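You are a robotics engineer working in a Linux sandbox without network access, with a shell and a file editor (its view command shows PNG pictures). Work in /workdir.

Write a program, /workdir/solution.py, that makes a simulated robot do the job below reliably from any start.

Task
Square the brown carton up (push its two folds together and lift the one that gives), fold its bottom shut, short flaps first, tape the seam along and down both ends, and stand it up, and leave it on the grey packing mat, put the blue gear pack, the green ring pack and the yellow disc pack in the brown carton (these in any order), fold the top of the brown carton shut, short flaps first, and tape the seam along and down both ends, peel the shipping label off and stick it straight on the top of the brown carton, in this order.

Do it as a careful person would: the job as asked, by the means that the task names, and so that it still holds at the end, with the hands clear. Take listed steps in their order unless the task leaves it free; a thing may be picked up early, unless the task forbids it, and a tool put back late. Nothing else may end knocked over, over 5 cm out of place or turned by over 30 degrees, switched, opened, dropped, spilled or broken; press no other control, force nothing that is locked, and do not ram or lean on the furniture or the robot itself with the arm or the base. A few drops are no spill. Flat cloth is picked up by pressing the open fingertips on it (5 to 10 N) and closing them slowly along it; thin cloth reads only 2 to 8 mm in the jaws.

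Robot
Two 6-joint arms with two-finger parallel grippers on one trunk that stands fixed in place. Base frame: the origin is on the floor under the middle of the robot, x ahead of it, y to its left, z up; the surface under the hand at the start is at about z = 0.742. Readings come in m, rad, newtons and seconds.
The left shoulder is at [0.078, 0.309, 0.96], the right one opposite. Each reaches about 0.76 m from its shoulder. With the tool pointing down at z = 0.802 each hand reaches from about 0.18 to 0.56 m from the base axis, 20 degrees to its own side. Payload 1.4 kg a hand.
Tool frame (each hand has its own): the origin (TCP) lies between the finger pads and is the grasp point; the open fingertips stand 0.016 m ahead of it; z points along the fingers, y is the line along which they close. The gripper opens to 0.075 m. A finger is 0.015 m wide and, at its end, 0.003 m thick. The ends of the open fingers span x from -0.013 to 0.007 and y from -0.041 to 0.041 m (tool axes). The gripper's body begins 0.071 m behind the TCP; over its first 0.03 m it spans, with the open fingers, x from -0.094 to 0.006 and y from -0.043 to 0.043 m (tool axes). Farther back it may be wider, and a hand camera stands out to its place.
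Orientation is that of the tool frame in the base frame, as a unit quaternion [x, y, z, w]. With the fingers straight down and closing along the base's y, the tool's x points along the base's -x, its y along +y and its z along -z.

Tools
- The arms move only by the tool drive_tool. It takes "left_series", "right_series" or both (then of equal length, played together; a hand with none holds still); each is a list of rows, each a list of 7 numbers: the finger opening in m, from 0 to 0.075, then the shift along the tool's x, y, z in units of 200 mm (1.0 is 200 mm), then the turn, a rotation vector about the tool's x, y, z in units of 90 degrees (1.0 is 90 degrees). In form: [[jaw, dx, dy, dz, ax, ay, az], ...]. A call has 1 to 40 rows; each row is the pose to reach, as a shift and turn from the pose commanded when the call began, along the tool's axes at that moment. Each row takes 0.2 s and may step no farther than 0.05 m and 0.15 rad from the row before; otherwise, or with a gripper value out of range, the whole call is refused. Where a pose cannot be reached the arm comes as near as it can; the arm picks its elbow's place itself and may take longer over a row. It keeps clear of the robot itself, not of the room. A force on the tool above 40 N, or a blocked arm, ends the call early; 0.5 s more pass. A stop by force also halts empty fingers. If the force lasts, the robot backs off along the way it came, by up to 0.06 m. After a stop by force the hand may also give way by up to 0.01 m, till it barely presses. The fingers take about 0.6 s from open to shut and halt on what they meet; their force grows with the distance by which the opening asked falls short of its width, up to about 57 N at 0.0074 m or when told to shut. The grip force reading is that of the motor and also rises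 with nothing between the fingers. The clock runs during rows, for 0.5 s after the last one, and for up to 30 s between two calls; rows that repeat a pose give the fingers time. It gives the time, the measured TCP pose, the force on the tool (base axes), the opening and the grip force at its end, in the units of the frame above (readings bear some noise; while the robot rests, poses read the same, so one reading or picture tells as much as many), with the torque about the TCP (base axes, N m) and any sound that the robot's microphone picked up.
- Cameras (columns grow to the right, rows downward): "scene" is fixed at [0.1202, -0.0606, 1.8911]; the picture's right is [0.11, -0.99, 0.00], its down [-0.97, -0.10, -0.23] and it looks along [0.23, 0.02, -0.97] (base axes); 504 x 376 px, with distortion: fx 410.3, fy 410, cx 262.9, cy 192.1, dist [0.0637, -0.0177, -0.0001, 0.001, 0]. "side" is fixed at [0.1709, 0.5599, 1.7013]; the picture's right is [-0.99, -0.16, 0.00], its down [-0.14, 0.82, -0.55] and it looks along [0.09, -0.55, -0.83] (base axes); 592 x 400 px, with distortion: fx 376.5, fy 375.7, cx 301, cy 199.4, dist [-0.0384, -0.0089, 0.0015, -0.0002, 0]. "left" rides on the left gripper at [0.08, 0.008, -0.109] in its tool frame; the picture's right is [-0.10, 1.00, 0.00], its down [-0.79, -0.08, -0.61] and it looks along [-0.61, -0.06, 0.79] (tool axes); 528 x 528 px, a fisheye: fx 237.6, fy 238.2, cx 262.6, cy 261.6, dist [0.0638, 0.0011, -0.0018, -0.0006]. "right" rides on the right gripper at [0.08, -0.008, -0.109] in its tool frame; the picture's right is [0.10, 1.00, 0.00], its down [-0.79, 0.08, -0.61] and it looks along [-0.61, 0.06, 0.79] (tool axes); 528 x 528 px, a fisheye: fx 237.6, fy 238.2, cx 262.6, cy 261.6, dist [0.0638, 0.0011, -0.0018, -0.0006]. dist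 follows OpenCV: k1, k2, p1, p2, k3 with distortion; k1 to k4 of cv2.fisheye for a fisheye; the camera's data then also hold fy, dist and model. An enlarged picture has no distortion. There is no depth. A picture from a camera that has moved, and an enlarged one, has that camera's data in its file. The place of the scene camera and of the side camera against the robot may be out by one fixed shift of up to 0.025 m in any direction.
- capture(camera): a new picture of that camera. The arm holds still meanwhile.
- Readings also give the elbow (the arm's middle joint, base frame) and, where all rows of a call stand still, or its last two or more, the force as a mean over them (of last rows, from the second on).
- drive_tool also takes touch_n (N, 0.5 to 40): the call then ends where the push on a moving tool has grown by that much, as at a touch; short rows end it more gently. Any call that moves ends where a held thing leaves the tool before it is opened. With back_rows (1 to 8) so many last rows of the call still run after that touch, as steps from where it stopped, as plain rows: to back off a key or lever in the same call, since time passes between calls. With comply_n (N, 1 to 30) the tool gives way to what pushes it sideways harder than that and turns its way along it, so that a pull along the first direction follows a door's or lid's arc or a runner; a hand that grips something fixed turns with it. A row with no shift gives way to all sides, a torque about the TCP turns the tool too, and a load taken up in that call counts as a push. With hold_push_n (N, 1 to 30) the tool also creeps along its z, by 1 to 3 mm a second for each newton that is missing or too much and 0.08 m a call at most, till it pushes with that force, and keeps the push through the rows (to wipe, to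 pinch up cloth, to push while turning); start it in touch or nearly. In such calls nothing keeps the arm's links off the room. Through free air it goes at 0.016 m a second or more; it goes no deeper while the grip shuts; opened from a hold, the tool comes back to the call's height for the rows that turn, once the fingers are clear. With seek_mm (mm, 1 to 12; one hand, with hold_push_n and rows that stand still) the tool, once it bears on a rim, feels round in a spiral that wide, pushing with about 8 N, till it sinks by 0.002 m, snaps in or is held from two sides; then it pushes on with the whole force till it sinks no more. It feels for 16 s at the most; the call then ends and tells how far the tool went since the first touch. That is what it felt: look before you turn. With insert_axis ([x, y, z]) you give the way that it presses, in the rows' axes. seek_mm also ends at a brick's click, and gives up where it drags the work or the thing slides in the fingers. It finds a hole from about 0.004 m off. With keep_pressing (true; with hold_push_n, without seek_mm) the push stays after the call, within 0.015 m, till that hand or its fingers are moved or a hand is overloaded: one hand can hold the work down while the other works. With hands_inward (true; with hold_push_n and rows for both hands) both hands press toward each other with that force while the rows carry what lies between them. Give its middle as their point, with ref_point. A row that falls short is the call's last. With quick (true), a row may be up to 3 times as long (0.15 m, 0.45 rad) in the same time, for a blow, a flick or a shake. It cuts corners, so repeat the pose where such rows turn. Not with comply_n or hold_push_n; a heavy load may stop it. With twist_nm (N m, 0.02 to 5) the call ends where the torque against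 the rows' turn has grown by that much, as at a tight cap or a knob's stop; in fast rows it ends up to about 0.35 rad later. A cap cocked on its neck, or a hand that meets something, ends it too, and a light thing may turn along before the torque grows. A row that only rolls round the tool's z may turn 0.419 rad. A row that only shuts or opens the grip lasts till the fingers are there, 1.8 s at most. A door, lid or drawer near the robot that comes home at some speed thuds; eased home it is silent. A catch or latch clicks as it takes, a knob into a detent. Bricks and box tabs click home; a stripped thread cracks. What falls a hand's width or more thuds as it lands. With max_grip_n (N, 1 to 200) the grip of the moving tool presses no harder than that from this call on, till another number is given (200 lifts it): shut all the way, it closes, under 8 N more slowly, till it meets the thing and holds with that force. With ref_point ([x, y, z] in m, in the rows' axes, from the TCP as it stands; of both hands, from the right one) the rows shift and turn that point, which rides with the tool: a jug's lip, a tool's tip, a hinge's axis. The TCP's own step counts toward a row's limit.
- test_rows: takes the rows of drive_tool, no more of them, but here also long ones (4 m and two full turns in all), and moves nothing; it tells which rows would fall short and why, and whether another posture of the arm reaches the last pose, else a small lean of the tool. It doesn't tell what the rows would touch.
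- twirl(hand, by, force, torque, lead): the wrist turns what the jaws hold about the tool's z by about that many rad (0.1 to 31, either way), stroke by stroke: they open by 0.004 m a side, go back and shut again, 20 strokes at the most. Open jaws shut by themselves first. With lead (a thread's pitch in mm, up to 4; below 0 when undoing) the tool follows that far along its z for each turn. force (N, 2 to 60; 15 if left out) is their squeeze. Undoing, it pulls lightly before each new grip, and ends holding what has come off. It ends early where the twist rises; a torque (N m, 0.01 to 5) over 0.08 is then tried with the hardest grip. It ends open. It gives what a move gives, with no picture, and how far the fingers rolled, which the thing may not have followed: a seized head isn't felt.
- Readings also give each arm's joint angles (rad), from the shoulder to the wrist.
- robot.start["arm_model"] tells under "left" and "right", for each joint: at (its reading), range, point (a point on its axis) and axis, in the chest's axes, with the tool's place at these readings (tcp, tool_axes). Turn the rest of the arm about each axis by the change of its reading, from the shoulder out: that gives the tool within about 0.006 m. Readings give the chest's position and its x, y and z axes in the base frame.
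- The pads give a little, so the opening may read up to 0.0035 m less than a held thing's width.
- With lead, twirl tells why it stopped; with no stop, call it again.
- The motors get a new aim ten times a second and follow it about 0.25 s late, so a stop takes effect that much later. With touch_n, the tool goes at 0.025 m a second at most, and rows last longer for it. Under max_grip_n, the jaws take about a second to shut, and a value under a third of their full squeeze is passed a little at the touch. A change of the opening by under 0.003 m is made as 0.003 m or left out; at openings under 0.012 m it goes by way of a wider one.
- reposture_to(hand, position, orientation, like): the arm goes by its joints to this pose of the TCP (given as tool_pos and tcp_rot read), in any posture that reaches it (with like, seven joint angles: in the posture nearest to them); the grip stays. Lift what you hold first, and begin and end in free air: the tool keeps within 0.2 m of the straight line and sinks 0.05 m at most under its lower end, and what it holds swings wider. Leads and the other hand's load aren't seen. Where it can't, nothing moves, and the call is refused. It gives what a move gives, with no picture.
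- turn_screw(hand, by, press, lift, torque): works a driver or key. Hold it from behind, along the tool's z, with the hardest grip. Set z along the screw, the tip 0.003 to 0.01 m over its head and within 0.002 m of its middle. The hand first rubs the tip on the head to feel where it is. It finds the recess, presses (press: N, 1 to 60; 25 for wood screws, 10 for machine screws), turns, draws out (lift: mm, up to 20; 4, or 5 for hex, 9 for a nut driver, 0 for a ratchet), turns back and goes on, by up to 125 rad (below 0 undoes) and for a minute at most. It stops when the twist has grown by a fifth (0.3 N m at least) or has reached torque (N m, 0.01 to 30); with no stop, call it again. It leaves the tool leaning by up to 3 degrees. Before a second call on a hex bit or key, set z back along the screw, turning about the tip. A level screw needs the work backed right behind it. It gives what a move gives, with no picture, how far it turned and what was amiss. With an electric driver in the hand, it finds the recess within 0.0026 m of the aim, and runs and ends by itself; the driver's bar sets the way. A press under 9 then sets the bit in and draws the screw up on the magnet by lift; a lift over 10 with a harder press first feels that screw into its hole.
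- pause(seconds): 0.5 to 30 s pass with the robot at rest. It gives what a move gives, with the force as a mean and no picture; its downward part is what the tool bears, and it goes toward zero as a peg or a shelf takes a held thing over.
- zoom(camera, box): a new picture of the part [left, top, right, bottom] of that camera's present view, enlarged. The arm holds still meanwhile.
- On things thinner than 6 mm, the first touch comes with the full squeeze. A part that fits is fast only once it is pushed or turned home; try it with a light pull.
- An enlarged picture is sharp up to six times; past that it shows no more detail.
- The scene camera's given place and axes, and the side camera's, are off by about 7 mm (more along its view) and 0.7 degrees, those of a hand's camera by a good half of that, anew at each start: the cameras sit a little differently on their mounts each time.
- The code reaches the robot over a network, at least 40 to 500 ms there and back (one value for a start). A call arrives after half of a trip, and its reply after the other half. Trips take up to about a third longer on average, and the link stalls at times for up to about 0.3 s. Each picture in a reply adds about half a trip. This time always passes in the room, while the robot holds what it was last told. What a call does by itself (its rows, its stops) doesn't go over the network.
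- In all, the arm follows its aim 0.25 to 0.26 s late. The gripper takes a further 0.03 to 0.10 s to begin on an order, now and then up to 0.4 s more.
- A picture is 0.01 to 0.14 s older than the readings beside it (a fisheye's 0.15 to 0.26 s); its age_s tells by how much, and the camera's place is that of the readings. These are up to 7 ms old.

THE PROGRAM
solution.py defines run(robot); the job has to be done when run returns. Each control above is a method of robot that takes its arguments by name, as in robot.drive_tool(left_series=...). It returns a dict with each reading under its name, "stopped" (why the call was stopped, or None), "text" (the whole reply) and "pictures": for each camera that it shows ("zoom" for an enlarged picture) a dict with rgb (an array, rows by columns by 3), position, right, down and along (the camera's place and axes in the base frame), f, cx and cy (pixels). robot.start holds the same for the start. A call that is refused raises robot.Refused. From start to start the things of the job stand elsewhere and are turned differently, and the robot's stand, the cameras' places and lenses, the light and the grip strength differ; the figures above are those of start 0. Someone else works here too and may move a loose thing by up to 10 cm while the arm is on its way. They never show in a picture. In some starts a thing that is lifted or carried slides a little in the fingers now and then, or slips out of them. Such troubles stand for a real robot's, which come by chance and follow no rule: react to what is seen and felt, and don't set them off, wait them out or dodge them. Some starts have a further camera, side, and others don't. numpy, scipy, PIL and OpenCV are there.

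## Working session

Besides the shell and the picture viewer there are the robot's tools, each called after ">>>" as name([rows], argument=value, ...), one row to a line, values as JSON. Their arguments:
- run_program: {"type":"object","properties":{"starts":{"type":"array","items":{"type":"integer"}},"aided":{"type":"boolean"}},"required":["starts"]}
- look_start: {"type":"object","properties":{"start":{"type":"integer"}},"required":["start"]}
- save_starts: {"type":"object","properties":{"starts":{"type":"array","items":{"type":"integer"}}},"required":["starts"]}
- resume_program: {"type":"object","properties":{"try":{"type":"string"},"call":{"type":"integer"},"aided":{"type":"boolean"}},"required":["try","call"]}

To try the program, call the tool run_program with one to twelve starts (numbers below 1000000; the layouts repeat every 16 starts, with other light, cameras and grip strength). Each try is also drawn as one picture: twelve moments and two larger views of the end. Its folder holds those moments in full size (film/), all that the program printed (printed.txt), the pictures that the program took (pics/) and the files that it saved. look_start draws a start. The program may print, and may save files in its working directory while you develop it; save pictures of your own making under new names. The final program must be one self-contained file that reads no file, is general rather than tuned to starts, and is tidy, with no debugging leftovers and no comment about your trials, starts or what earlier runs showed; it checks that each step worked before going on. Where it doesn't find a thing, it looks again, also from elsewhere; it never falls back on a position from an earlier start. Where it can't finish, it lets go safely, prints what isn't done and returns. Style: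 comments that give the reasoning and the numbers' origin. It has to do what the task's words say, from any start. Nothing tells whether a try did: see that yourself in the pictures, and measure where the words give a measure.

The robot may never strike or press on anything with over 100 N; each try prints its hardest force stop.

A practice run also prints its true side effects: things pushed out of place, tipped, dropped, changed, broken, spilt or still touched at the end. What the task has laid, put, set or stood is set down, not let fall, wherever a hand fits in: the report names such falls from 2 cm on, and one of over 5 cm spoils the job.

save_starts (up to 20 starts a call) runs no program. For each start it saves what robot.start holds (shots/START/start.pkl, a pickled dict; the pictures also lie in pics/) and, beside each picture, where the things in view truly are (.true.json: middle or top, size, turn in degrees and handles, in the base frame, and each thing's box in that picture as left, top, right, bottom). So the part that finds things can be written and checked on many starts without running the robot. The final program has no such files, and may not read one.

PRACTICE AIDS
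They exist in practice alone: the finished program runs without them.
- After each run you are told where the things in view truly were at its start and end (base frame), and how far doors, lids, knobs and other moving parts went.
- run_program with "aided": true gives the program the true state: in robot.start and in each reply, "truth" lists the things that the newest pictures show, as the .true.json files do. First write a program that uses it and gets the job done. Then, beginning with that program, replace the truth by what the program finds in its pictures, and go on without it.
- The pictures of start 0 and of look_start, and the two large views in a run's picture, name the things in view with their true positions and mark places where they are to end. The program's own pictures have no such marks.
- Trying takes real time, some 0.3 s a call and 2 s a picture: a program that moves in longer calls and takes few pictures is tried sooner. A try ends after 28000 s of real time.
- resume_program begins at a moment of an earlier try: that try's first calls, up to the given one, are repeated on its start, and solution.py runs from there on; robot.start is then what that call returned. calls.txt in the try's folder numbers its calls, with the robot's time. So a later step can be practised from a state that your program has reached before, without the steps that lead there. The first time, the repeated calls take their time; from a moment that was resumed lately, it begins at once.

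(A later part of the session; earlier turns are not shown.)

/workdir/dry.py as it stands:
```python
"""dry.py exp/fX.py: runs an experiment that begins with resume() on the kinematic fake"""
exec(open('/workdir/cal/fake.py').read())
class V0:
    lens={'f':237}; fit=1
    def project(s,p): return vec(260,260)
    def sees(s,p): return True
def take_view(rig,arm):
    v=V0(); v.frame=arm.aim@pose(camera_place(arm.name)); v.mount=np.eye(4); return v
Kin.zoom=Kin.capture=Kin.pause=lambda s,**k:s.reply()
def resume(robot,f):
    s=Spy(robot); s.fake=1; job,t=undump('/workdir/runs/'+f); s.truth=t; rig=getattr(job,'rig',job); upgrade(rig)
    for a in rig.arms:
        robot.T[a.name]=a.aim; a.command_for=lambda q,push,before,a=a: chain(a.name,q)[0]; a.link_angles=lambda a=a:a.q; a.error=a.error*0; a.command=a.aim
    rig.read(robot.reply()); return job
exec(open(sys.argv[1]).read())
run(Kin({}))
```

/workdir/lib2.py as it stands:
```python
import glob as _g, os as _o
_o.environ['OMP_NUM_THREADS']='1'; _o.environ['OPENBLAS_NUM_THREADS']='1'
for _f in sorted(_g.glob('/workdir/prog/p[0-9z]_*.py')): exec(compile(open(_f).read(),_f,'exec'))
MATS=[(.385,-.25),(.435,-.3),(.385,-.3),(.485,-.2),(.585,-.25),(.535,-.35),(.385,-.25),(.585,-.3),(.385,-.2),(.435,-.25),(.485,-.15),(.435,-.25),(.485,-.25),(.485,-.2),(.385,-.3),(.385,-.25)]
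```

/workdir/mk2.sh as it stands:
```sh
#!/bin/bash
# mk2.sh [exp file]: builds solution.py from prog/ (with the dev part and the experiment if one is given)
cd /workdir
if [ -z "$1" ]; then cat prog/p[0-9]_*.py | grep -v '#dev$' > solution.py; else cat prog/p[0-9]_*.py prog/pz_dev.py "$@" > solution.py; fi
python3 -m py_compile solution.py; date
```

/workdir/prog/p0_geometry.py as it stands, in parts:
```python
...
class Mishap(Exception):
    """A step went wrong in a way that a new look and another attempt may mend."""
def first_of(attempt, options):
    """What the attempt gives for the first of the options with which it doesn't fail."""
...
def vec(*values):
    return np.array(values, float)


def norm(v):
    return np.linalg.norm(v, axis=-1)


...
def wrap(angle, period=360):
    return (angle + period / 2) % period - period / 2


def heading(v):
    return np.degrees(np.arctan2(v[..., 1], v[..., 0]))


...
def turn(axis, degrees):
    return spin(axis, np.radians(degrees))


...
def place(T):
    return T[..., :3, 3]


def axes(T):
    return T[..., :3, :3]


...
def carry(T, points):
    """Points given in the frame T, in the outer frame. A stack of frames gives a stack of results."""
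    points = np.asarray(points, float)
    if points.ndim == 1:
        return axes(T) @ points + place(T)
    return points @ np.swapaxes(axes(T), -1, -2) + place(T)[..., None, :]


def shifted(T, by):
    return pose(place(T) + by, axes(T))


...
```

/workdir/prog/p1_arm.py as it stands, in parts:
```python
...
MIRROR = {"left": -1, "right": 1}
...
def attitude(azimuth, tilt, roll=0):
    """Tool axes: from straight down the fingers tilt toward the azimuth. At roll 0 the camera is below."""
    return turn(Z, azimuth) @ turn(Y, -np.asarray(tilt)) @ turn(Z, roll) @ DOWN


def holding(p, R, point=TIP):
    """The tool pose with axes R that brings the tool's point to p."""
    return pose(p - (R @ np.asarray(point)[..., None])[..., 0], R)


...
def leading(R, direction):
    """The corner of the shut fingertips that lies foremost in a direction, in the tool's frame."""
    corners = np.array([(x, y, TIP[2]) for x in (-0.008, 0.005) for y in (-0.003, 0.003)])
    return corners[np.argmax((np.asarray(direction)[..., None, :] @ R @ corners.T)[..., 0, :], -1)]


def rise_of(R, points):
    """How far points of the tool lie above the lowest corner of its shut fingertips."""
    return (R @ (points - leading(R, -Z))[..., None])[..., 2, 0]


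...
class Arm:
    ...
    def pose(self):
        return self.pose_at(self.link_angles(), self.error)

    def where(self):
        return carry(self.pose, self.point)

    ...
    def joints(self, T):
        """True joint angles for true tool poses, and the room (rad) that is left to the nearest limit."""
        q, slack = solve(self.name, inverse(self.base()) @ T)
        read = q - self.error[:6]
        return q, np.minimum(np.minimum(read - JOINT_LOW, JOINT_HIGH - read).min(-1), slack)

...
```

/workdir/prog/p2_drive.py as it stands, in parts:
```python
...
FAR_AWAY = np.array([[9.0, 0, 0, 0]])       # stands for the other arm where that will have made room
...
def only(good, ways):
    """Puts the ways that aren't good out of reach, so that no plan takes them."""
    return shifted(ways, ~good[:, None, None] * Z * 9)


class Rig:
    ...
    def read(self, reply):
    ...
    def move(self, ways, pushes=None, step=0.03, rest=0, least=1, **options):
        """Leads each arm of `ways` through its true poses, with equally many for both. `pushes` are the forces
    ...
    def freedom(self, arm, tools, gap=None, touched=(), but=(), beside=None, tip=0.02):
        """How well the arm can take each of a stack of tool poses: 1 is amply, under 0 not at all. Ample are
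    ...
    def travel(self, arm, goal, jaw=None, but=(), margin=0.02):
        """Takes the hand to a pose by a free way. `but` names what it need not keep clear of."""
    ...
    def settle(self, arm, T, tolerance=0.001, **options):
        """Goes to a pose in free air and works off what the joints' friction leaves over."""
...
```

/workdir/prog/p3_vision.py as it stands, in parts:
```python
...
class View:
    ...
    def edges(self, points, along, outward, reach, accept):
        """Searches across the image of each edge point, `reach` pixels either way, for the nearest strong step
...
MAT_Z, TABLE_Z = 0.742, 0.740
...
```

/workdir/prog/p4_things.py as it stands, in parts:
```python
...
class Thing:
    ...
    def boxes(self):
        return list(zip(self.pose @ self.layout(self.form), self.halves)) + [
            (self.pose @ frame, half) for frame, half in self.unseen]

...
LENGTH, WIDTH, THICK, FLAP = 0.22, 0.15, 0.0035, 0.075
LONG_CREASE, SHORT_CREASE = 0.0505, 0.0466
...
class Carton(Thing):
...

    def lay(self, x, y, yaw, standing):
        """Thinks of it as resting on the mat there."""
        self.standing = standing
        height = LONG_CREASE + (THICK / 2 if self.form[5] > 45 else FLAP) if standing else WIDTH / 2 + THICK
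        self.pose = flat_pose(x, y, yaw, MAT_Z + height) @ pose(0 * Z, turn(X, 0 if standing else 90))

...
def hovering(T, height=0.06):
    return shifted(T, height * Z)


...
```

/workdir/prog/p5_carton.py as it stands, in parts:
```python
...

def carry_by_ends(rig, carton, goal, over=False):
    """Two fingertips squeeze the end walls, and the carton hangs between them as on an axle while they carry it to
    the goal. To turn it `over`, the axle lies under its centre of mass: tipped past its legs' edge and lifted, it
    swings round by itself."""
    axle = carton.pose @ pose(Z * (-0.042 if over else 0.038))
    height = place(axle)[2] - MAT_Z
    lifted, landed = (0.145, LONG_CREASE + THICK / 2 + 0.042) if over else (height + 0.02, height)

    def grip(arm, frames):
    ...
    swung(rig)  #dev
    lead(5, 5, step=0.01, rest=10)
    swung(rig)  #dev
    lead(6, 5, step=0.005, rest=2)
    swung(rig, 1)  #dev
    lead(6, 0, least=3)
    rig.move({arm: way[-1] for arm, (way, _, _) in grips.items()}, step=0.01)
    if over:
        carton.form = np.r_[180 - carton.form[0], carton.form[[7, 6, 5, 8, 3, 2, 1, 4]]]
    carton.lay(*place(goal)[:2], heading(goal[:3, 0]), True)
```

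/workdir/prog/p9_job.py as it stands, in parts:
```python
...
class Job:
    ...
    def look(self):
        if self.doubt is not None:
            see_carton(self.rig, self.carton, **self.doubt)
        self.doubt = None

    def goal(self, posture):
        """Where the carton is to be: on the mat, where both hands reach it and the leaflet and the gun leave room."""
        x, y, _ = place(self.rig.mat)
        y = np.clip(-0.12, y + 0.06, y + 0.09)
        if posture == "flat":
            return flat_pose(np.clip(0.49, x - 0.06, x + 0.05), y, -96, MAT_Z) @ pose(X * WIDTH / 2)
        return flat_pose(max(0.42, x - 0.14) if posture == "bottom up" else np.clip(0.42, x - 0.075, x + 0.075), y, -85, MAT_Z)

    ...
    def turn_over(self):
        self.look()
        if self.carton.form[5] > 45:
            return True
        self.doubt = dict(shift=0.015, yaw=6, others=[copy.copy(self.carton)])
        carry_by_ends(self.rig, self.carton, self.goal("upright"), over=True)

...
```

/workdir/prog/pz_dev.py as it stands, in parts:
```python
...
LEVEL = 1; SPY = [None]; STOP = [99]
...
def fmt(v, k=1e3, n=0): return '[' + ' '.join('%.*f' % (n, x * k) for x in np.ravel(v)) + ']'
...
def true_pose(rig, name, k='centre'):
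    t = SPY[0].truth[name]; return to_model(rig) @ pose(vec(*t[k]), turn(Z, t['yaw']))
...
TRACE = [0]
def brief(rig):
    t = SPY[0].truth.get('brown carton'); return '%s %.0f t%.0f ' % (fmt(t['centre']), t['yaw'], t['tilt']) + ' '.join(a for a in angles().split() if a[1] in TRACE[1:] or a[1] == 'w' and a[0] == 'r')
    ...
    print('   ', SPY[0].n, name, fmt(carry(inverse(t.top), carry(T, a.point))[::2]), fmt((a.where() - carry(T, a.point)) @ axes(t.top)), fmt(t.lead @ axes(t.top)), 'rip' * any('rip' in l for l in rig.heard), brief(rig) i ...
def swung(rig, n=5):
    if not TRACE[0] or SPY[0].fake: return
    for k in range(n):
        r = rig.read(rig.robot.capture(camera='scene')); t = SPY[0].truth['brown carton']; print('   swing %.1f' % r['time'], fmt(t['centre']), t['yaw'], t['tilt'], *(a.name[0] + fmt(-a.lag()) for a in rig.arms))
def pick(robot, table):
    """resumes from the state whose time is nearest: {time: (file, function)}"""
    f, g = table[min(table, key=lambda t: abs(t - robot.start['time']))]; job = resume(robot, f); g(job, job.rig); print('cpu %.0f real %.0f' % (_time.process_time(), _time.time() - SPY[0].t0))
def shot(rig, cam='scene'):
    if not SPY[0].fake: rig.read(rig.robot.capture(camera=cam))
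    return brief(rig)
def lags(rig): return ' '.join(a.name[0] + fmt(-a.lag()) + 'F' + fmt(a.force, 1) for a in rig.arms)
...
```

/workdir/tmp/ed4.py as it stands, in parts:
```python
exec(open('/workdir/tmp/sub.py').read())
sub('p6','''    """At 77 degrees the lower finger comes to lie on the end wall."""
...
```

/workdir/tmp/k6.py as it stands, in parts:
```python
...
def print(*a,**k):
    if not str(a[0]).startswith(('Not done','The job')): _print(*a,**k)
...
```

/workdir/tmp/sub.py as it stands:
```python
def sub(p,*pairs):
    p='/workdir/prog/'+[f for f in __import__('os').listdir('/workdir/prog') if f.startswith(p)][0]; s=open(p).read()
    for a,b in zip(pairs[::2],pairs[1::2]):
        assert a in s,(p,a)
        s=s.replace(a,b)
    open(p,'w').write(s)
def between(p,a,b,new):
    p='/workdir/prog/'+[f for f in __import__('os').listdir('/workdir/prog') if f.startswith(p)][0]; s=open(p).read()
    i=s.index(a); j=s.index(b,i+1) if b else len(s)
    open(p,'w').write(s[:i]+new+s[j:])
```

>>> resume_program(try="099_start20", call=296, aided=true)

```text
start 20: the program ran to its end; ended at 662 s after 59 calls; force stops 0; side effects: none; picture: runs/100_start20/film.png
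truly, at the start (base frame, m): brown carton middle [0.564, -0.257, 0.744], turned -126.0 degrees; grey packing mat top [0.585, -0.25, 0.742], turned -90.0 degrees; blue gear pack middle [0.452, 0.23, 0.754], turned -51.0 degrees; brown carton inside top [0.528, -0.231, 0.82], turned -126.0 degrees; green ring pack middle [0.476, 0.001, 0.756], turned 156.0 degrees; yellow disc pack middle [0.484, 0.089, 0.754], turned 75.0 degrees; shipping label middle [0.686, 0.073, 0.815], turned -78.0 degrees; brown carton back bottom flap middle [0.405, -0.327, 0.753], turned to 0.0 degrees (shut 90.0, open 0.0); brown carton front bottom flap middle [0.492, -0.205, 0.744], turned to 0.0 degrees (shut 90.0, open 0.0); brown carton right bottom flap middle [0.387, -0.358, 0.746], turned to -0.0 degrees (shut 90.0, open 0.0); brown carton left bottom flap middle [0.516, -0.179, 0.75], turned to 0.0 degrees (shut 90.0, open 0.0); brown carton back wall middle [0.477, -0.379, 0.753], turned to 178.0 degrees (shut 90.0, open 0.0); brown carton right wall middle [0.456, -0.408, 0.746], turned to 2.0 degrees (shut 90.0, open 0.0); brown carton left wall middle [0.585, -0.229, 0.75], turned to 2.0 degrees (shut 90.0, open 0.0)
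truly, at the end (base frame, m): brown carton middle [0.367, -0.17, 0.866], turned -83.0 degrees; grey packing mat top [0.585, -0.25, 0.742], turned -90.0 degrees; blue gear pack middle [0.452, 0.23, 0.754], turned -51.0 degrees; brown carton inside top [0.442, -0.161, 0.912], turned -83.0 degrees; green ring pack middle [0.568, 0.156, 0.755], turned 134.0 degrees; yellow disc pack middle [0.484, 0.089, 0.754], turned 75.0 degrees; shipping label middle [0.686, 0.073, 0.815], turned -78.0 degrees; brown carton left wall middle [0.43, -0.053, 0.867], turned to 87.4 degrees (shut 90.0, open 0.0); brown carton right wall middle [0.457, -0.275, 0.867], turned to 87.4 degrees (shut 90.0, open 0.0); brown carton left top flap middle [0.432, -0.053, 0.783], turned to 0.7 degrees (shut 90.0, open 0.0); brown carton right top flap middle [0.457, -0.275, 0.783], turned to -0.0 degrees (shut 90.0, open 0.0); brown carton right bottom flap middle [0.453, -0.238, 0.91], turned to 96.4 degrees (shut 90.0, open 0.0); brown carton left bottom flap middle [0.433, -0.091, 0.912], turned to 93.7 degrees (shut 90.0, open 0.0); brown carton back bottom flap middle [0.481, -0.163, 0.919], turned to 90.1 degrees (shut 90.0, open 0.0); brown carton front bottom flap middle [0.404, -0.166, 0.917], turned to 90.3 degrees (shut 90.0, open 0.0); brown carton back wall middle [0.52, -0.158, 0.868], turned to 92.6 degrees (shut 90.0, open 0.0)
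truly, parts that move: brown carton back bottom flap turns from 90 (shut) to 0 (open) degrees: 0 at the start, -14.2 to 90.5 on the way, 90.1 at the end; brown carton front bottom flap turns from 90 (shut) to 0 (open) degrees: 0 at the start, -5 to 90.4 on the way, 90.3 at the end; brown carton right bottom flap turns from 90 (shut) to 0 (open) degrees: -0 at the start, -0.1 to 172 on the way, 96.4 at the end; brown carton left bottom flap turns from 90 (shut) to 0 (open) degrees: 0 at the start, 0 to 172 on the way, 93.7 at the end; brown carton back wall turns from 90 (shut) to 0 (open) degrees: 178 at the start, 45 to 178 on the way, 92.6 at the end; brown carton right wall turns from 90 (shut) to 0 (open) degrees: 2 at the start, 2 to 135 on the way, 87.4 at the end; brown carton left wall turns from 90 (shut) to 0 (open) degrees: 2 at the start, 2 to 92.4 on the way, 87.4 at the end; brown carton back top flap turns from 90 (shut) to 0 (open) degrees: 0 at the start, -0.9 to 3.9 on the way, 0.8 at the end
  saw 300 carton 0.77 [440 -159 868] yaw -88.0 [87 90 96 90 105 2 1 0 1] moved [0 -5 -2] [-0.0 -0.3 -1.9]
      err [0.7 0.5 1.4] -0.4 bbf=90 fbf=90 lbf=94 rbf=96 btf=1 ftf=2 ltf=1 rtf=-0 bw=93 lw=87 rw=87
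left room 0.74 [5 -3 16]
right room 0.37 [5 -3 16]
  dz 0 s 1 305 l[2 -2 1]F[-4 4 2] r[-1 0 0]F[2 -3 -2] [365 -165 866] -88 t89 rw=87
  dz 0 s 5 307 l[3 -2 1]F[-6 7 2] r[-0 0 0]F[1 -6 -1] [365 -165 866] -88 t89 rw=87
  dz 6 s 5 309 l[1 -1 -2]F[-0 5 -3] r[-2 2 1]F[1 -6 -2] [365 -165 868] -87 t89 rw=87
  dz 12 s 5 311 l[1 -1 -1]F[0 6 -3] r[-3 2 -1]F[1 -6 -2] [365 -166 871] -87 t89 rw=87
  dz 0 s 5 313 l[1 -2 1]F[0 5 2] r[-2 2 3]F[-2 -5 1] [366 -165 866] -87 t89 rw=87
  dz 0 s 9 315 l[2 -2 0]F[-0 10 3] r[-0 2 2]F[-2 -8 1] [366 -166 866] -87 t89 rw=87
  dz 6 s 9 317 l[1 -1 -5]F[-0 9 -3] r[-1 3 1]F[0 -10 -2] [366 -166 866] -86 t89 rw=87
  dz 12 s 9 319 l[1 -1 -3]F[-1 9 -3] r[-2 3 1]F[-1 -10 -3] [366 -166 872] -86 t89 rw=87
  dz 0 s 9 321 l[1 -2 1]F[0 9 1] r[-1 2 1]F[-1 -8 2] [367 -166 867] -86 t89 rw=87
  dz 0 s 0 323 l[-0 -1 -5]F[-2 1 1] r[1 1 1]F[-1 -0 2] [367 -166 866] -86 t89 rw=87
  saw 330 carton 0.82 [442 -159 869] yaw -85.8 [87 90 96 90 105 1 0 0 0] moved [2 1 0] [-0.0 0.1 2.2]
      err [0.3 0.9 1.9] -0.3 bbf=90 fbf=90 lbf=94 rbf=96 btf=1 ftf=1 ltf=1 rtf=-0 bw=93 lw=87 rw=87
left room 0.20 [5 -3 16]
right room 0.21 [5 -3 16]
  dz 0 s 1 335 l[1 -1 1]F[-2 3 2] r[1 -1 1]F[4 -4 -1] [367 -166 866] -86 t89 rw=87
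  dz 0 s 5 337 l[3 -1 0]F[-2 8 2] r[1 -0 0]F[4 -8 -2] [366 -168 866] -85 t89 rw=87
  dz 6 s 5 339 l[2 -0 0]F[-1 4 -2] r[1 0 -0]F[2 -8 -2] [366 -168 866] -85 t89 rw=87
  dz 12 s 5 341 l[2 -0 -0]F[-0 6 -2] r[0 1 1]F[1 -6 -2] [366 -168 866] -84 t89 rw=87
  dz 0 s 5 343 l[3 -1 0]F[-0 7 2] r[1 0 3]F[-1 -5 2] [366 -169 866] -84 t89 rw=87
  dz 0 s 9 345 l[3 -1 -0]F[-0 11 0] r[1 1 1]F[-1 -9 1] [367 -169 866] -84 t89 rw=87
  dz 6 s 9 347 l[3 -1 -0]F[1 10 -2] r[1 1 1]F[2 -12 -2] [367 -169 866] -84 t89 rw=87
  dz 12 s 9 349 l[3 -0 0]F[-2 11 -1] r[1 1 2]F[0 -10 -1] [367 -169 866] -83 t89 rw=87
  dz 0 s 9 351 l[3 -1 -1]F[-1 11 1] r[2 1 1]F[0 -9 2] [367 -170 866] -83 t89 rw=87
  dz 0 s 0 353 l[3 -1 -1]F[0 2 1] r[3 0 0]F[-1 -1 1] [367 -170 866] -83 t89 rw=87
cpu 3 real 135
```

```bash
cd /workdir; cat > exp/g3.py <<'EOF'
def ends(rig):
    shot(rig); T = SPY[0].truth
    return 'L%.0f R%.0f' % tuple(T['brown carton %s wall' % s]['centre'][2] * 1e3 for s in ('left', 'right'))
def squeeze_test(job, rig, rolls, s=6, up=0.012, height=-0.03, gap=0):
    carton = job.carton; axle = carton.pose @ pose(Z * height); G = {}
    for arm, (az, tilt, roll) in zip(rig.arms, rolls):
        inward = -MIRROR[arm.name] * axle[:3, 0]
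        R = attitude(heading(inward) + az, tilt, roll); p = leading(R, inward)
        T = holding(place(axle) - inward * (LENGTH / 2 + THICK), R, p); G[arm] = T, inward
        arm.point = p
        if SPY[0].fake: print(arm.name, (az, tilt, roll), 'room %.2f free %.2f' % (arm.joints(T)[1], rig.freedom(arm, T[None], 0, touched=carton.boxes(), but=['carton'], beside=FAR_AWAY)[0]), fmt(p))
        rig.travel(arm, shifted(T, 0.02 * Z - 0.03 * inward), 0)
        rig.settle(arm, shifted(T, -0.008 * inward), 0.002, step=0.012)
    def lead(dz, s, **o):
        rig.move({a: hovering(T, dz) for a, (T, i) in G.items()}, {a: s * (i + 0.1 * Z) for a, (T, i) in G.items()}, **o)
    lead(0, 1, step=0.004); lead(0, s, least=3, rest=1); e0 = ends(rig)
    lead(up, s, least=3); e1 = ends(rig); l1 = lags(rig); lead(up, s, least=8); e2 = ends(rig); lead(0, s, least=3)
    if not SPY[0].fake: print(rolls, e0, '|', e1, '|', e2, l1, brief(rig))
    lead(0, 0, least=3)
    rig.move({a: shifted(T, 0.02 * Z - 0.03 * i) for a, (T, i) in G.items()}, step=0.01)
    t = true_pose(rig, 'brown carton'); carton.lay(*carry(t, Y * (WIDTH / 2 + THICK / 2))[:2], heading(t[:3, 0]), True)
def a(job, rig):
    global LEVEL; LEVEL = 0; TRACE[:] = [1]
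    job.look()
    for rolls in ([(0, 54, 90), (0, 55, -90)], [(15, 50, 90), (-30, 50, -135)], [(0, 70, 90), (0, 70, -100)], [(0, 40, 90), (0, 40, -90)], [(0, 54, 45), (0, 55, -135)], [(-30, 60, 70), (-30, 60, 170)], [(0, 70, 140), (-20, 70, 180)]):
        try: squeeze_test(job, rig, rolls)
        except Mishap as m: print(rolls, m)
def run(robot): pick(robot, {576: ('099_start20/state_296.pkl', a)})
EOF
./mk2.sh exp/g3.py; python3 dry.py exp/g3.py 2>&1 | grep -v dz | tail -30
```

```text
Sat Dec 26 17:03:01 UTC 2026
left (0, 54, 90) room 0.75 free 1.00 [-8 -3 16]
right (0, 55, -90) room 0.13 free 0.67 [-8 3 16]
[(0, 54, 90), (0, 55, -90)] the right hand can't reach a pose
left (15, 50, 90) room 0.98 free 1.00 [5 -3 16]
right (-30, 50, -135) room 0.67 free 1.00 [5 3 16]
left (0, 70, 90) room 0.52 free 1.00 [-8 -3 16]
right (0, 70, -100) room -0.22 free -1.09 [5 3 16]
[(0, 70, 90), (0, 70, -100)] the right hand can't reach a pose
left (0, 40, 90) room 0.95 free 1.00 [-8 -3 16]
right (0, 40, -90) room 0.38 free 1.00 [-8 3 16]
left (0, 54, 45) room 0.76 free 1.00 [-8 -3 16]
right (0, 55, -135) room 0.19 free 0.94 [5 3 16]
left (-30, 60, 70) room 0.02 free -0.21 [-8 -3 16]
right (-30, 60, 170) room 0.17 free 0.87 [5 -3 16]
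left (0, 70, 140) room 0.27 free -0.16 [5 -3 16]
right (-20, 70, 180) room 0.33 free 0.54 [5 -3 16]
cpu 1 real 1
```

```bash
cd /workdir; python3 - <<'EOF'
s=open('exp/g3.py').read()
a=s.index("    for rolls in ("); b=s.index("\n",a)
s=s[:a]+"    for rolls in ([(0, 54, 90), (-25, 55, -90)], [(15, 50, 90), (-30, 50, -135)], [(10, 68, 90), (-35, 68, -100)], [(0, 40, 90), (-10, 40, -90)], [(0, 54, 45), (-30, 60, 170)], [(20, 60, 130), (-40, 55, -60)]):"+s[b:]
open('exp/g3.py','w').write(s)
EOF
./mk2.sh exp/g3.py; python3 dry.py exp/g3.py 2>&1 | grep -v dz | tail -30
```

```text
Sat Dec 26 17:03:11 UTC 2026
left (0, 54, 90) room 0.75 free 1.00 [-8 -3 16]
right (-25, 55, -90) room 0.58 free 1.00 [5 3 16]
left (15, 50, 90) room 0.96 free 1.00 [5 -3 16]
right (-30, 50, -135) room 0.67 free 1.00 [5 3 16]
left (10, 68, 90) room 0.68 free 1.00 [5 -3 16]
right (-35, 68, -100) room 0.38 free 1.00 [5 3 16]
left (0, 40, 90) room 0.95 free 1.00 [-8 -3 16]
right (-10, 40, -90) room 0.55 free 1.00 [5 3 16]
left (0, 54, 45) room 0.76 free 1.00 [-8 -3 16]
right (-30, 60, 170) room 0.17 free 0.87 [5 -3 16]
left (20, 60, 130) room 0.20 free 1.00 [5 -3 16]
right (-40, 55, -60) room 0.66 free 1.00 [5 3 16]
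cpu 1 real 1
```

>>> resume_program(try="099_start20", call=296, aided=true)

```text
start 20: the program ran to its end; ended at 716 s after 94 calls; force stops 0; side effects: none; picture: runs/101_start20/film.png
truly, at the start (base frame, m): brown carton middle [0.564, -0.257, 0.744], turned -126.0 degrees; grey packing mat top [0.585, -0.25, 0.742], turned -90.0 degrees; blue gear pack middle [0.452, 0.23, 0.754], turned -51.0 degrees; brown carton inside top [0.528, -0.231, 0.82], turned -126.0 degrees; green ring pack middle [0.476, 0.001, 0.756], turned 156.0 degrees; yellow disc pack middle [0.484, 0.089, 0.754], turned 75.0 degrees; shipping label middle [0.686, 0.073, 0.815], turned -78.0 degrees; brown carton back bottom flap middle [0.405, -0.327, 0.753], turned to 0.0 degrees (shut 90.0, open 0.0); brown carton front bottom flap middle [0.492, -0.205, 0.744], turned to 0.0 degrees (shut 90.0, open 0.0); brown carton right bottom flap middle [0.387, -0.358, 0.746], turned to -0.0 degrees (shut 90.0, open 0.0); brown carton left bottom flap middle [0.516, -0.179, 0.75], turned to 0.0 degrees (shut 90.0, open 0.0); brown carton back wall middle [0.477, -0.379, 0.753], turned to 178.0 degrees (shut 90.0, open 0.0); brown carton right wall middle [0.456, -0.408, 0.746], turned to 2.0 degrees (shut 90.0, open 0.0); brown carton left wall middle [0.585, -0.229, 0.75], turned to 2.0 degrees (shut 90.0, open 0.0)
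truly, at the end (base frame, m): brown carton middle [0.36, -0.162, 0.866], turned -80.0 degrees; grey packing mat top [0.585, -0.25, 0.742], turned -90.0 degrees; blue gear pack middle [0.452, 0.23, 0.754], turned -51.0 degrees; brown carton inside top [0.435, -0.148, 0.912], turned -80.0 degrees; green ring pack middle [0.568, 0.156, 0.755], turned 134.0 degrees; yellow disc pack middle [0.484, 0.089, 0.754], turned 75.0 degrees; shipping label middle [0.686, 0.073, 0.815], turned -78.0 degrees; brown carton right wall middle [0.456, -0.262, 0.867], turned to 87.4 degrees (shut 90.0, open 0.0); brown carton left wall middle [0.416, -0.042, 0.867], turned to 87.4 degrees (shut 90.0, open 0.0); brown carton right bottom flap middle [0.45, -0.224, 0.91], turned to 96.3 degrees (shut 90.0, open 0.0); brown carton left top flap middle [0.417, -0.042, 0.783], turned to 0.7 degrees (shut 90.0, open 0.0); brown carton right top flap middle [0.457, -0.261, 0.783], turned to -0.0 degrees (shut 90.0, open 0.0); brown carton left bottom flap middle [0.42, -0.079, 0.912], turned to 93.7 degrees (shut 90.0, open 0.0); brown carton back bottom flap middle [0.474, -0.148, 0.919], turned to 89.9 degrees (shut 90.0, open 0.0); brown carton front bottom flap middle [0.397, -0.155, 0.917], turned to 90.2 degrees (shut 90.0, open 0.0); brown carton back wall middle [0.512, -0.141, 0.868], turned to 92.6 degrees (shut 90.0, open 0.0)
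truly, parts that move: brown carton back bottom flap turns from 90 (shut) to 0 (open) degrees: 0 at the start, 0 to 90.3 on the way, 89.9 at the end; brown carton front bottom flap turns from 90 (shut) to 0 (open) degrees: 0 at the start, 0 to 90.4 on the way, 90.2 at the end; brown carton right bottom flap turns from 90 (shut) to 0 (open) degrees: -0 at the start, -0 to 96.5 on the way, 96.3 at the end; brown carton left bottom flap turns from 90 (shut) to 0 (open) degrees: 0 at the start, 0 to 93.7 on the way, 93.7 at the end; brown carton back wall turns from 90 (shut) to 0 (open) degrees: 178 at the start, 92.6 to 178 on the way, 92.6 at the end; brown carton right wall turns from 90 (shut) to 0 (open) degrees: 2 at the start, 2 to 87.4 on the way, 87.4 at the end; brown carton left wall turns from 90 (shut) to 0 (open) degrees: 2 at the start, 2 to 87.4 on the way, 87.4 at the end; brown carton right top flap turns from 90 (shut) to 0 (open) degrees: -0 at the start, -0 to -0 on the way, -0 at the end
[(0, 54, 90), (-25, 55, -90)] L869 R868 | L878 R877 | L878 R877 l[3 -2 2]F[0 6 -2] r[-2 1 -1]F[0 -6 -3] [362 -167 866] -86 t89 rw=87
[(15, 50, 90), (-30, 50, -135)] L868 R867 | L876 R867 | L876 R867 l[3 -2 -2]F[-0 6 -3] r[-1 0 -2]F[-1 -7 -2] [366 -165 867] -85 t89 rw=87
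[(10, 68, 90), (-35, 68, -100)] L867 R867 | L867 R867 | L867 R867 l[3 -2 1]F[1 6 -2] r[-2 0 -3]F[0 -7 -2] [365 -163 866] -84 t89 rw=87
[(0, 40, 90), (-10, 40, -90)] L867 R868 | L877 R879 | L876 R879 l[0 -1 -2]F[-2 6 -3] r[1 2 -0]F[0 -6 -3] [365 -162 868] -82 t89 rw=87
[(0, 54, 45), (-30, 60, 170)] L867 R868 | L866 R879 | L866 R879 l[4 -1 0]F[-0 6 -3] r[-1 1 -1]F[1 -6 -3] [359 -162 867] -81 t89 rw=87
[(20, 60, 130), (-40, 55, -60)] L867 R868 | L866 R879 | L865 R880 l[4 -1 0]F[2 6 -3] r[1 -0 -1]F[1 -6 -2] [359 -162 867] -80 t89 rw=87
cpu 2 real 189
```

```bash
cd /workdir; cat > tmp/n1.py <<'EOF'
exec(open('/workdir/lib2.py').read())
D=[('l',0,54,90,1),('l',15,50,90,1),('l',10,68,90,0),('l',0,40,90,1),('l',0,54,45,0),('l',20,60,130,0),('l',10,54,140,0),
('r',-25,55,-90,1),('r',-30,50,-135,0),('r',-35,68,-100,0),('r',-10,40,-90,1),('r',-30,60,170,1),('r',-40,55,-60,1),('r',0,56,180,0),('r',-10,56,147,0),
('r21',-25,54,158,1),('l21',0,55,85,1),('r16',-4,55,-172,0),('r17',-13,53,160,0),('r17b',-44,52,-180,1),('r16b',-5,54,177,.5)]
for n,az,t,r,ok in sorted(D,key=lambda d:d[-1]):
    v=attitude(az,t,r).T@X; print(n,(az,t,r),ok,np.round(v,2),'y/z %.2f x/z %.2f'%(abs(v[1])/v[2],v[0]/v[2]))
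EOF
python3 tmp/n1.py
```

```text
l (10, 68, 90) 0 [ 0.17 -0.37  0.91] y/z 0.40 x/z 0.19
l (0, 54, 45) 0 [-0.42 -0.42  0.81] y/z 0.51 x/z -0.51
l (20, 60, 130) 0 [ 0.56 -0.14  0.81] y/z 0.17 x/z 0.69
l (10, 54, 140) 0 [ 0.56 -0.24  0.8 ] y/z 0.30 x/z 0.70
r (-30, 50, -135) 0 [0.75 0.04 0.66] y/z 0.06 x/z 1.13
r (-35, 68, -100) 0 [0.62 0.2  0.76] y/z 0.27 x/z 0.81
r (0, 56, 180) 0 [ 0.56 -0.    0.83] y/z 0.00 x/z 0.67
r (-10, 56, 147) 0 [ 0.37 -0.45  0.82] y/z 0.55 x/z 0.45
r16 (-4, 55, -172) 0 [0.58 0.01 0.82] y/z 0.01 x/z 0.71
r17 (-13, 53, 160) 0 [ 0.47 -0.41  0.78] y/z 0.53 x/z 0.61
r16b (-5, 54, 177) 0.5 [ 0.58 -0.12  0.81] y/z 0.15 x/z 0.72
l (0, 54, 90) 1 [-0.   -0.59  0.81] y/z 0.73 x/z -0.00
l (15, 50, 90) 1 [ 0.26 -0.62  0.74] y/z 0.84 x/z 0.35
l (0, 40, 90) 1 [-0.   -0.77  0.64] y/z 1.19 x/z -0.00
r (-25, 55, -90) 1 [0.42 0.52 0.74] y/z 0.70 x/z 0.57
r (-10, 40, -90) 1 [0.17 0.75 0.63] y/z 1.19 x/z 0.27
r (-30, 60, 170) 1 [ 0.34 -0.57  0.75] y/z 0.76 x/z 0.45
r (-40, 55, -60) 1 [0.34 0.7  0.63] y/z 1.12 x/z 0.54
r21 (-25, 54, 158) 1 [ 0.34 -0.59  0.73] y/z 0.81 x/z 0.46
l21 (0, 55, 85) 1 [-0.05 -0.57  0.82] y/z 0.70 x/z -0.06
r17b (-44, 52, -180) 1 [ 0.44 -0.69  0.57] y/z 1.23 x/z 0.78
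```

```bash
cd /workdir; cat > tmp/e1.py <<'EOF'
exec(open('/workdir/tmp/sub.py').read())
between('p5', 'def carry_by_ends', None, '''def swing_upright(rig, carton, goal):
    """Two fingertips squeeze the end walls of the taped carton near its open end, so that it hangs between them as
    on an axle, 0.03 m from its centre of mass. Lifted, it swings upright by itself; if it stands on its flaps, it
    is first tipped past their edge."""
    offset = 0.042 if carton.form[5] > 45 else -0.042
    axle = pose(carry(carton.pose, offset * Z), turn(Z, wrap(carton.yaw + 90, 180) - 90))
    lifted, landed = 0.138, LONG_CREASE + THICK / 2 + abs(offset)       # its corners swing on 0.122 m

    def grip(arm, frames):
        inward = -MIRROR[arm.name] * X
        walls = frames @ pose(-inward * (LENGTH / 2 + THICK))
        track = np.concatenate([walls[:1] @ pose(0.02 * Z - 0.03 * inward), walls, walls[-1:] @ pose(0.02 * Z - 0.03 * inward)])

        def make(azimuth, tilt, roll):
            R = attitude(heading(inward) + azimuth, tilt, roll)
            points = leading(R, inward)
            return only(gripping(R, inward), track @ holding(0 * Z, R, points)[:, None]), points

        checks = {k: {"touched": [(frames[np.clip(k - 1, 0, len(frames) - 1)], vec(LENGTH / 2 + THICK, 0.125, 0.125))]}
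                  for k in (0, 1, 5, 7, 8)}
        return *rig.plan(arm, "carry the carton", make, [(-60, 0, 60), (35, 45, 80), (-180, 180)], checks,
                         gap=0, but=["carton"], beside=FAR_AWAY), axes(walls) @ inward

    def plan(side):
        edge = vec(0, side * (WIDTH / 2 + THICK), MAT_Z - place(axle)[2])
        tipped = axle @ pose(edge - turn(X, -side * np.linspace(0, 45 * carton.standing, 4)) @ edge)
        up = pose(np.r_[place(tipped[-1])[:2], MAT_Z + lifted], axes(axle))
        frames = np.array([*tipped, up, hovering(goal, lifted), hovering(goal, landed)])
        return {arm: grip(arm, frames) for arm in rig.arms}

    def lead(part, squeeze, **options):
        rig.move({arm: way[1:-1][part] for arm, (way, _, _) in grips.items()},
                 {arm: squeeze * (inward[part] + 0.1 * Z) for arm, (_, _, inward) in grips.items()}, **options)
        swung(rig)  #dev
        # Without the carton between them, the soft arms close in by 0.03 m.
        return norm(rig.left.where() - rig.right.where()) > LENGTH - 0.01

    # It swings best over the mat's middle, clear of the leaflet and of the table's edge.
    grips = first_of(plan, (-1, 1) if place(axle)[0] > rig.mat[0, 3] - 0.045 else (1, -1))
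    for arm, (way, arm.point, inward) in grips.items():
        rig.travel(arm, way[0], 0)
        rig.settle(arm, shifted(way[1], -0.008 * inward[0]), 0.002, step=0.012)
    lead(0, 1, step=0.004)
    held = (lead(0, 6, least=3, rest=1) and lead(slice(1, 5), 6, step=0.01, least=2)
            and lead(5, 6, step=0.01, rest=10) and lead(6, 6, step=0.005, rest=2))
    rig.move({arm: arm.aim for arm in grips}, dict.fromkeys(grips, 0 * Z), least=3)
    rig.move({arm: shifted(arm.aim, place(way[-1]) - place(way[-2])) for arm, (way, _, _) in grips.items()}, step=0.01)
    if offset < 0:
        carton.form = np.r_[180 - carton.form[0], carton.form[[7, 6, 5, 8, 3, 2, 1, 4]]]
    carton.lay(*place(goal)[:2], heading(goal[:3, 0]), True)
    if not held:
        raise Mishap("the carton has slipped")
''')
sub('p1', '''def rise_of(R, points):''', '''def gripping(R, direction):
    """Whether the shut fingertips hold on card when they press that way. They do with their outer side, and
    slide with their end or their narrow edges."""
    return np.abs(np.abs((direction * R[..., 1]).sum(-1)) - 0.74) < 0.06


def rise_of(R, points):''')
sub('p9', '''        if self.carton.form[5] > 45:
            return True
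        self.doubt = dict(shift=0.015, yaw=6, others=[copy.copy(self.carton)])
        carry_by_ends(self.rig, self.carton, self.goal("upright"), over=True)''', '''        carton = self.carton
        if carton.standing and carton.form[5] > 45:
            return True
        self.doubt = dict(shift=0.015, yaw=6, others=carton.tumbled())
        swing_upright(self.rig, carton, self.goal("upright"))''')
sub('p4', '''    def lay(self, x, y, yaw, standing):''', '''    def turned_over(self):
        """The same carton, worked on at its other end. It has yet to be laid somewhere."""
        other = copy.copy(self)
        other.form = np.r_[180 - self.form[0], self.form[[7, 6, 5, 8, 3, 2, 1, 4]]]
        return other

    def tumbled(self):
        """How the half-shut carton may come to rest near its place: on its open end, or on a long wall."""
        shut_up, open_up = (self.turned_over(), self) if self.form[5] > 45 else (self, self.turned_over())
        states = [copy.copy(state) for state in (shut_up, open_up, open_up)]
        for state, yaw, standing in zip(states, (0, 0, 180), (True, False, False)):
            state.lay(*place(self.pose)[:2], wrap(self.yaw + 90, 180) - 90 + yaw, standing)
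        return states

    def lay(self, x, y, yaw, standing):''')
sub('p5', '''        carton.form = np.r_[180 - carton.form[0], carton.form[[7, 6, 5, 8, 3, 2, 1, 4]]]
''', '''        carton.form = carton.turned_over().form
''')
sub('pz', 'def swung(rig, n=5):', 'def swung(rig, n=1):')
EOF
python3 tmp/e1.py; cat tmp/sub.py; cat tmp/k6.py; cat tmp/all.sh; grep -v "^   *m \|err \[" runs/099_start16/log.txt | head -24 | cut -c1-220;  echo; cat runs/099_start22/log.txt | head -30 | cut -c1-220
```

```text
def sub(p,*pairs):
    p='/workdir/prog/'+[f for f in __import__('os').listdir('/workdir/prog') if f.startswith(p)][0]; s=open(p).read()
    for a,b in zip(pairs[::2],pairs[1::2]):
        assert a in s,(p,a)
        s=s.replace(a,b)
    open(p,'w').write(s)
def between(p,a,b,new):
    p='/workdir/prog/'+[f for f in __import__('os').listdir('/workdir/prog') if f.startswith(p)][0]; s=open(p).read()
    i=s.index(a); j=s.index(b,i+1) if b else len(s)
    open(p,'w').write(s[:i]+new+s[j:])
# whole job from a given step on the fake: k6.py LEVEL first last layouts
exec(open('/workdir/cal/fake.py').read()); LEVEL=int(sys.argv[1]); first,last=int(sys.argv[2]),int(sys.argv[3])
def mark(job,name): 
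    if LEVEL>=0: o.append('%d:'%job.count+fmt([f for f,n in FREE],1,2)); FREE.clear()
_ach=Job.achieve
def achieve(self,what,step,rounds):
    for _ in range(rounds):
        try:
            if step(): return True
        except Mishap as e: o.append(str(e)); return False
Job.achieve=achieve
_print=print
def print(*a,**k):
    if not str(a[0]).startswith(('Not done','The job')): _print(*a,**k)
for l in (map(int,sys.argv[4:]) if sys.argv[4:] else range(16)):
    t0=time.time(); FREE.clear(); o=[]; rig=fake_rig(l); job=Job(rig.robot); job.rig=rig; job.carton,job.gun,job.feeder,b,g,y=rig.things; job.packs=[g,b,y]; job.gun_home=job.gun.pose; c=job.carton
    def put(g): c.lay(*place(g)[:2],heading(g[:3,0]),True)
    job.count=1; job.achieve('room',job.make_room,6); mark(job,'')
    if first>4: c.form[0]=87; put(job.goal('bottom up'))
    if first>8: c.form[1:5]=41,102,41,102
    if first>9: c.form[1:5]=90,102,90,102
    if first>11: c.form[5:]=c.form[1:5]; c.form[1:5]=0; put(job.goal('upright'))
    if first>14:
        for p,at in zip(job.packs,((0,.048,.027),(0,-.008,.027),(0,-.008,.056))): p.pose=c.foot@pose(at)
    if first>18: c.form[1:5]=41,90,41,90
    if first>19: c.form[1:5]=90
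    job.count=first; STOP[0]=last+1; job.work()
    print(l,fmt(place(c.pose)),*o,'%.0fs'%(time.time()-t0),flush=True)
#!/bin/bash
cd /workdir; (timeout 570 python3 tmp/k6.py $1 $2 $3 0 1 2 3 4 5 6 7 > tmp/o1 2>&1 &  timeout 570 python3 tmp/k6.py $1 $2 $3 8 9 10 11 12 13 14 15 > tmp/o2 2>&1; wait); cat tmp/o1 tmp/o2 | cut -c1-260
   found carton 0.88 gun 0.79 feeder 0.69 green pack 0.90 blue pack 0.93 yellow pack 0.81
  saw 27 carton 0.95 [346 -227 822] yaw -104.2 [2 0 0 1 -1 0 0 -0 -0] moved [0 0 0] [0.0 0.0 0.0]
== find the things at call 27, t 41, real 74
  saw 29 blue pack 1.00 [342 56 754] yaw 90.3 [] moved [0 0 -1] [0.0 -0.1 -0.1]
  saw 32 blue pack 1.00 [341 54 753] yaw -89.5 [] moved [-1 -2 -2] [0.3 0.0 0.1]
  saw 41 blue pack 0.95 [2 1 17] yaw -179.7 [] moved [-1 1 0] [-0.0 0.2 0.3]
== make room at call 49, t 82, real 132
   >> 58 ['stopped in row 9 (right hand): the force on the tool passed its limit at 46 N (the readings are from after the stop); the commanded pose is now the me']
Trouble with the step 'slide the flat carton into reach': a move was cut short (stopped in row 9 (right hand): the force on the tool passed its limit at 46 N (the readings are from after the stop); the commanded pose is 
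  saw 70 carton 0.94 [355 -217 821] yaw -103.1 [2 -1 0 0 -1 -1 0 -1 -1] moved [8 9 -0] [-0.0 0.0 1.2]
   >> 77 ['stopped in row 12 (right hand): the force on the tool passed its limit at 41 N (the readings are from after the stop); the commanded pose is now the m']
Trouble with the step 'slide the flat carton into reach': a move was cut short (stopped in row 12 (right hand): the force on the tool passed its limit at 41 N (the readings are from after the stop); the commanded pose is
  saw 89 carton 0.92 [359 -208 821] yaw -104.1 [2 0 0 0 -1 0 0 -2 -1] moved [4 9 -0] [0.3 -0.1 -1.0]
  saw 106 carton 0.90 [398 -210 822] yaw -92.6 [2 3 0 -1 1 -0 0 -0 -2] moved [-22 15 1] [-0.1 0.3 3.4]
  saw 122 carton 0.98 [402 -214 822] yaw -97.0 [2 3 0 -0 -0 -0 0 -1 -1] moved [-18 11 1] [0.1 0.1 -1.0]
  saw 139 carton 0.95 [403 -208 821] yaw -97.5 [2 4 0 -0 -0 0 0 -1 -1] moved [-17 17 1] [0.1 -0.0 -1.5]
  saw 154 carton 0.92 [414 -209 821] yaw -96.9 [2 5 0 -0 -0 -0 0 -0 -0] moved [-6 16 1] [-0.0 0.1 -0.9]
== slide the flat carton into reach at call 154, t 282, real 389
   plan l pin the carton 0.29 [0 78 35 -75] 1:crossbar#69=6 2:T0#17=2
  saw 171 carton 0.89 [430 -139 822] yaw -95.0 [83 3 1 -1 -0 -0 0 -2 1] moved [8 3 1] [0.2 -0.0 1.9]
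== square the carton up at call 171, t 327, real 445
  saw 183 carton 0.74 [414 -151 869] yaw -84.9 [83 3 2 -2 1 2 1 0 1] moved [-6 -1 1] [-0.0 -0.2 0.1]
== stand it on its top at call 183, t 369, real 496
   fits [0.56 0.81]

   found carton 0.97 gun 0.77 feeder 0.62 green pack 0.88 blue pack 0.85 yellow pack 0.88
  saw 27 carton 0.97 [310 -230 823] yaw -172.6 [2 0 0 0 -0 0 0 -0 -0] moved [0 0 0] [0.0 0.0 0.0]
== find the things at call 27, t 42, real 74
== make room at call 27, t 42, real 74
  saw 41 carton 0.96 [399 -248 821] yaw -145.7 [3 -1 1 -1 -1 2 0 -0 -0] moved [-28 -15 1] [0.2 -0.2 -13.1]
      err [-1.1 0.4 0.6] 0.5 bbf=-0 fbf=-0 lbf=0 rbf=-0 btf=0 ftf=0 ltf=0 bw=178 lw=2
   plan l slide the carton -1.19 [-12 26 109] 0:reach 1:reach
   plan l slide the carton -0.28 [19 23 55]
   plan l slide the carton -3.36 [-11 25 108] 0:reach 1:reach
   plan r slide the carton -0.48 [20 17 -91] 1:j3+
   plan l slide the carton -5.50 [-15 26 111] 0:reach 1:reach
   plan l slide the carton -1.00 [-12 28 107] 0:reach 1:reach
   plan l slide the carton -0.07 [23 25 49] 0:reach
   plan l slide the carton -2.91 [-16 30 108] 0:reach 1:reach
   plan r slide the carton -0.47 [29 17 -103] 1:j3+
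   plan l slide the carton -5.19 [-14 28 108] 0:reach 1:reach
   plan l slide the carton -1.47 [-16 25 110] 0:reach 1:reach
   plan l slide the carton -0.11 [16 25 51] 0:reach
   plan l slide the carton -4.38 [22 25 49] 0:reach
   plan r slide the carton -0.48 [26 19 -105] 1:j3+ 4:crossbar#56=-9
   plan l slide the carton -5.08 [-13 28 106] 0:reach 1:reach
Trouble with the step 'slide the flat carton into reach': the left hand has no room to slide the carton.
  saw 50 carton 0.91 [400 -249 821] yaw -145.7 [2 -1 3 -3 -2 2 0 0 -0] moved [1 -1 -0] [0.1 0.1 0.0]
      err [0.1 -0.9 0.4] 0.5 bbf=-0 fbf=-0 lbf=0 rbf=-0 btf=0 ftf=0 ltf=0 rtf=-0 bw=178 lw=2 rw=2
   plan l slide the carton -1.19 [-12 27 106] 0:reach 1:reach
   plan l slide the carton -0.02 [22 25 49] 0:reach
   plan l slide the carton -3.89 [-16 25 110] 0:reach 1:reach
   plan r slide the carton -0.47 [28 19 -105] 1:j3+ 4:crossbar#56=-9
   plan l slide the carton -5.77 [-13 24 111] 0:reach 1:reach
   plan l slide the carton -1.91 [-11 22 112] 0:reach
```

```bash
cd /workdir; sed -n 50,60p runs/099_start16/calls.txt | cut -c1-200; cat cal/fake.py | head -60; ls runs/099_start16/pics | sed -n 1,60p | tr '\n' ' '
```

```text
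50 85.8 s drive_tool
51 87.3 s drive_tool
52 88.3 s drive_tool
53 89.4 s drive_tool
54 90.4 s drive_tool
55 94.3 s drive_tool
56 95.7 s drive_tool
57 97.1 s drive_tool
58 99.4 s drive_tool
59 100.2 s reposture_to
60 101.4 s drive_tool
"""kinematic stand-in for the robot, to test reach and free ways on all layouts"""
exec(open('/workdir/cal/replay.py').read())
import json
def load_truth(s):
    T={}
    for f in glob.glob('/workdir/shots/%d/pics/*.true.json'%s):
        d=json.load(open(f))
        for t in (d if isinstance(d,list) else d.get('things',d)): T[t['name']]=t
    return T
class Kin:
    class Refused(Exception): pass
    def __init__(s,truth):
        s.T={h:pose((.27,-MIRROR[h]*.47,1.03),attitude(-MIRROR[h]*30,15)) for h in MIRROR}; s.gap={h:.075 for h in MIRROR}; s.start=s.reply(); s.start['truth']=list(truth.values()); s.held=.003
    def reply(s):
        r=dict(text='',stopped=None,time=0)
        for h in MIRROR: r.update({h+'_tool_pos':place(s.T[h]),h+'_tcp_rot':Rotation.from_matrix(axes(s.T[h])).as_quat(),h+'_finger_gap':s.gap[h],h+'_ft_force':[0,0,0]})
        return r
    def drive_tool(s,**kw):
        for h in MIRROR:
            if h+'_series' in kw: r=np.array(kw[h+'_series'][-1]); s.T[h]=s.T[h]@pose(r[1:4]*.2,from_rotvec(r[4:]*math.pi/2)); s.gap[h]=max(r[0],s.held)
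        return s.reply()
    def reposture_to(s,**kw): return s.reply()
def fake_rig(l):
    T=load_truth(l); spy=Spy(Kin(T)); spy.fake=1; rig=Rig(spy); rig.mat=flat_pose(*MATS[l],0,MAT_Z)
    rig.boxes['leaflet']=rig.mat@pose((0.39,-0.09,0.07),turn(Y,36)),vec(.11,.3,.2)
    for a in rig.arms: a.command_for=lambda q,push,before,a=a: chain(a.name,q)[0]; a.link_angles=lambda a=a:a.q; a.error=a.error*0
    rig.lose_step(rig.arms)
    c=Carton(); t=T['brown carton inside']; p=carry(tpose(t,np.eye(4),'top'),vec(.075,.045,0)); c.lay(p[0],p[1],t['yaw'],False)
    gun=new_gun(); gun.pose=flat_pose(MATS[l][0]-.016,MATS[l][1]-.341,10,.769); fe=new_feeder(); fe.pose=tpose(T['shipping label'],np.eye(4))@pose(-LABEL_PLACE)
    ps=[new_pack(k) for k in PACK_SIZES]
    for p,n in zip(ps,('blue gear pack','green ring pack','yellow disc pack')): p.pose=tpose(T[n],np.eye(4))
    rig.things=[c,gun,fe]+ps
    return rig
def take_view(rig,arm):
    class V: frame=arm.aim@pose(camera_place(arm.name)); mount=np.eye(4)
    return V
def _fit(self,*a,**k): self.share=1; return 1
Thing.fit=_fit
Carton.scan=lambda *a:None

_pick_up=pick_up
def pick_up(rig,arm,thing,grip,opening,width,*a,**k):
    rig.robot.r.held=width; _pick_up(rig,arm,thing,grip,opening,width,*a,**k); rig.robot.r.held=.003
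Carton.merit=lambda s,v:1
000_left.json 000_left.png 000_right.json 000_right.png 000_scene.json 000_scene.png 000_side.json 000_side.png 006_right.json 006_right.png 007_right.json 007_right.png 010_right.json 010_right.png 012_right.json 012_right.png 015_right.json 015_right.png 017_right.json 017_right.png 019_right.json 019_right.png 024_left.json 024_left.png 026_left.json 026_left.png 029_left.json 029_left.png 031_left.json 031_left.png 034_left.json 034_left.png 037_right.json 037_right.png 041_left.json 041_left.png 052_left.json 052_left.png 087_left.json 087_left.png 089_right.json 089_right.png 111_left.json 111_left.png 113_right.json 113_right.png 131_left.json 131_left.png 133_right.json 133_right.png 149_left.json 149_left.png 151_right.json 151_right.png 168_left.json 168_left.png 171_right.json 171_right.png 185_left.json 185_left.png 
```

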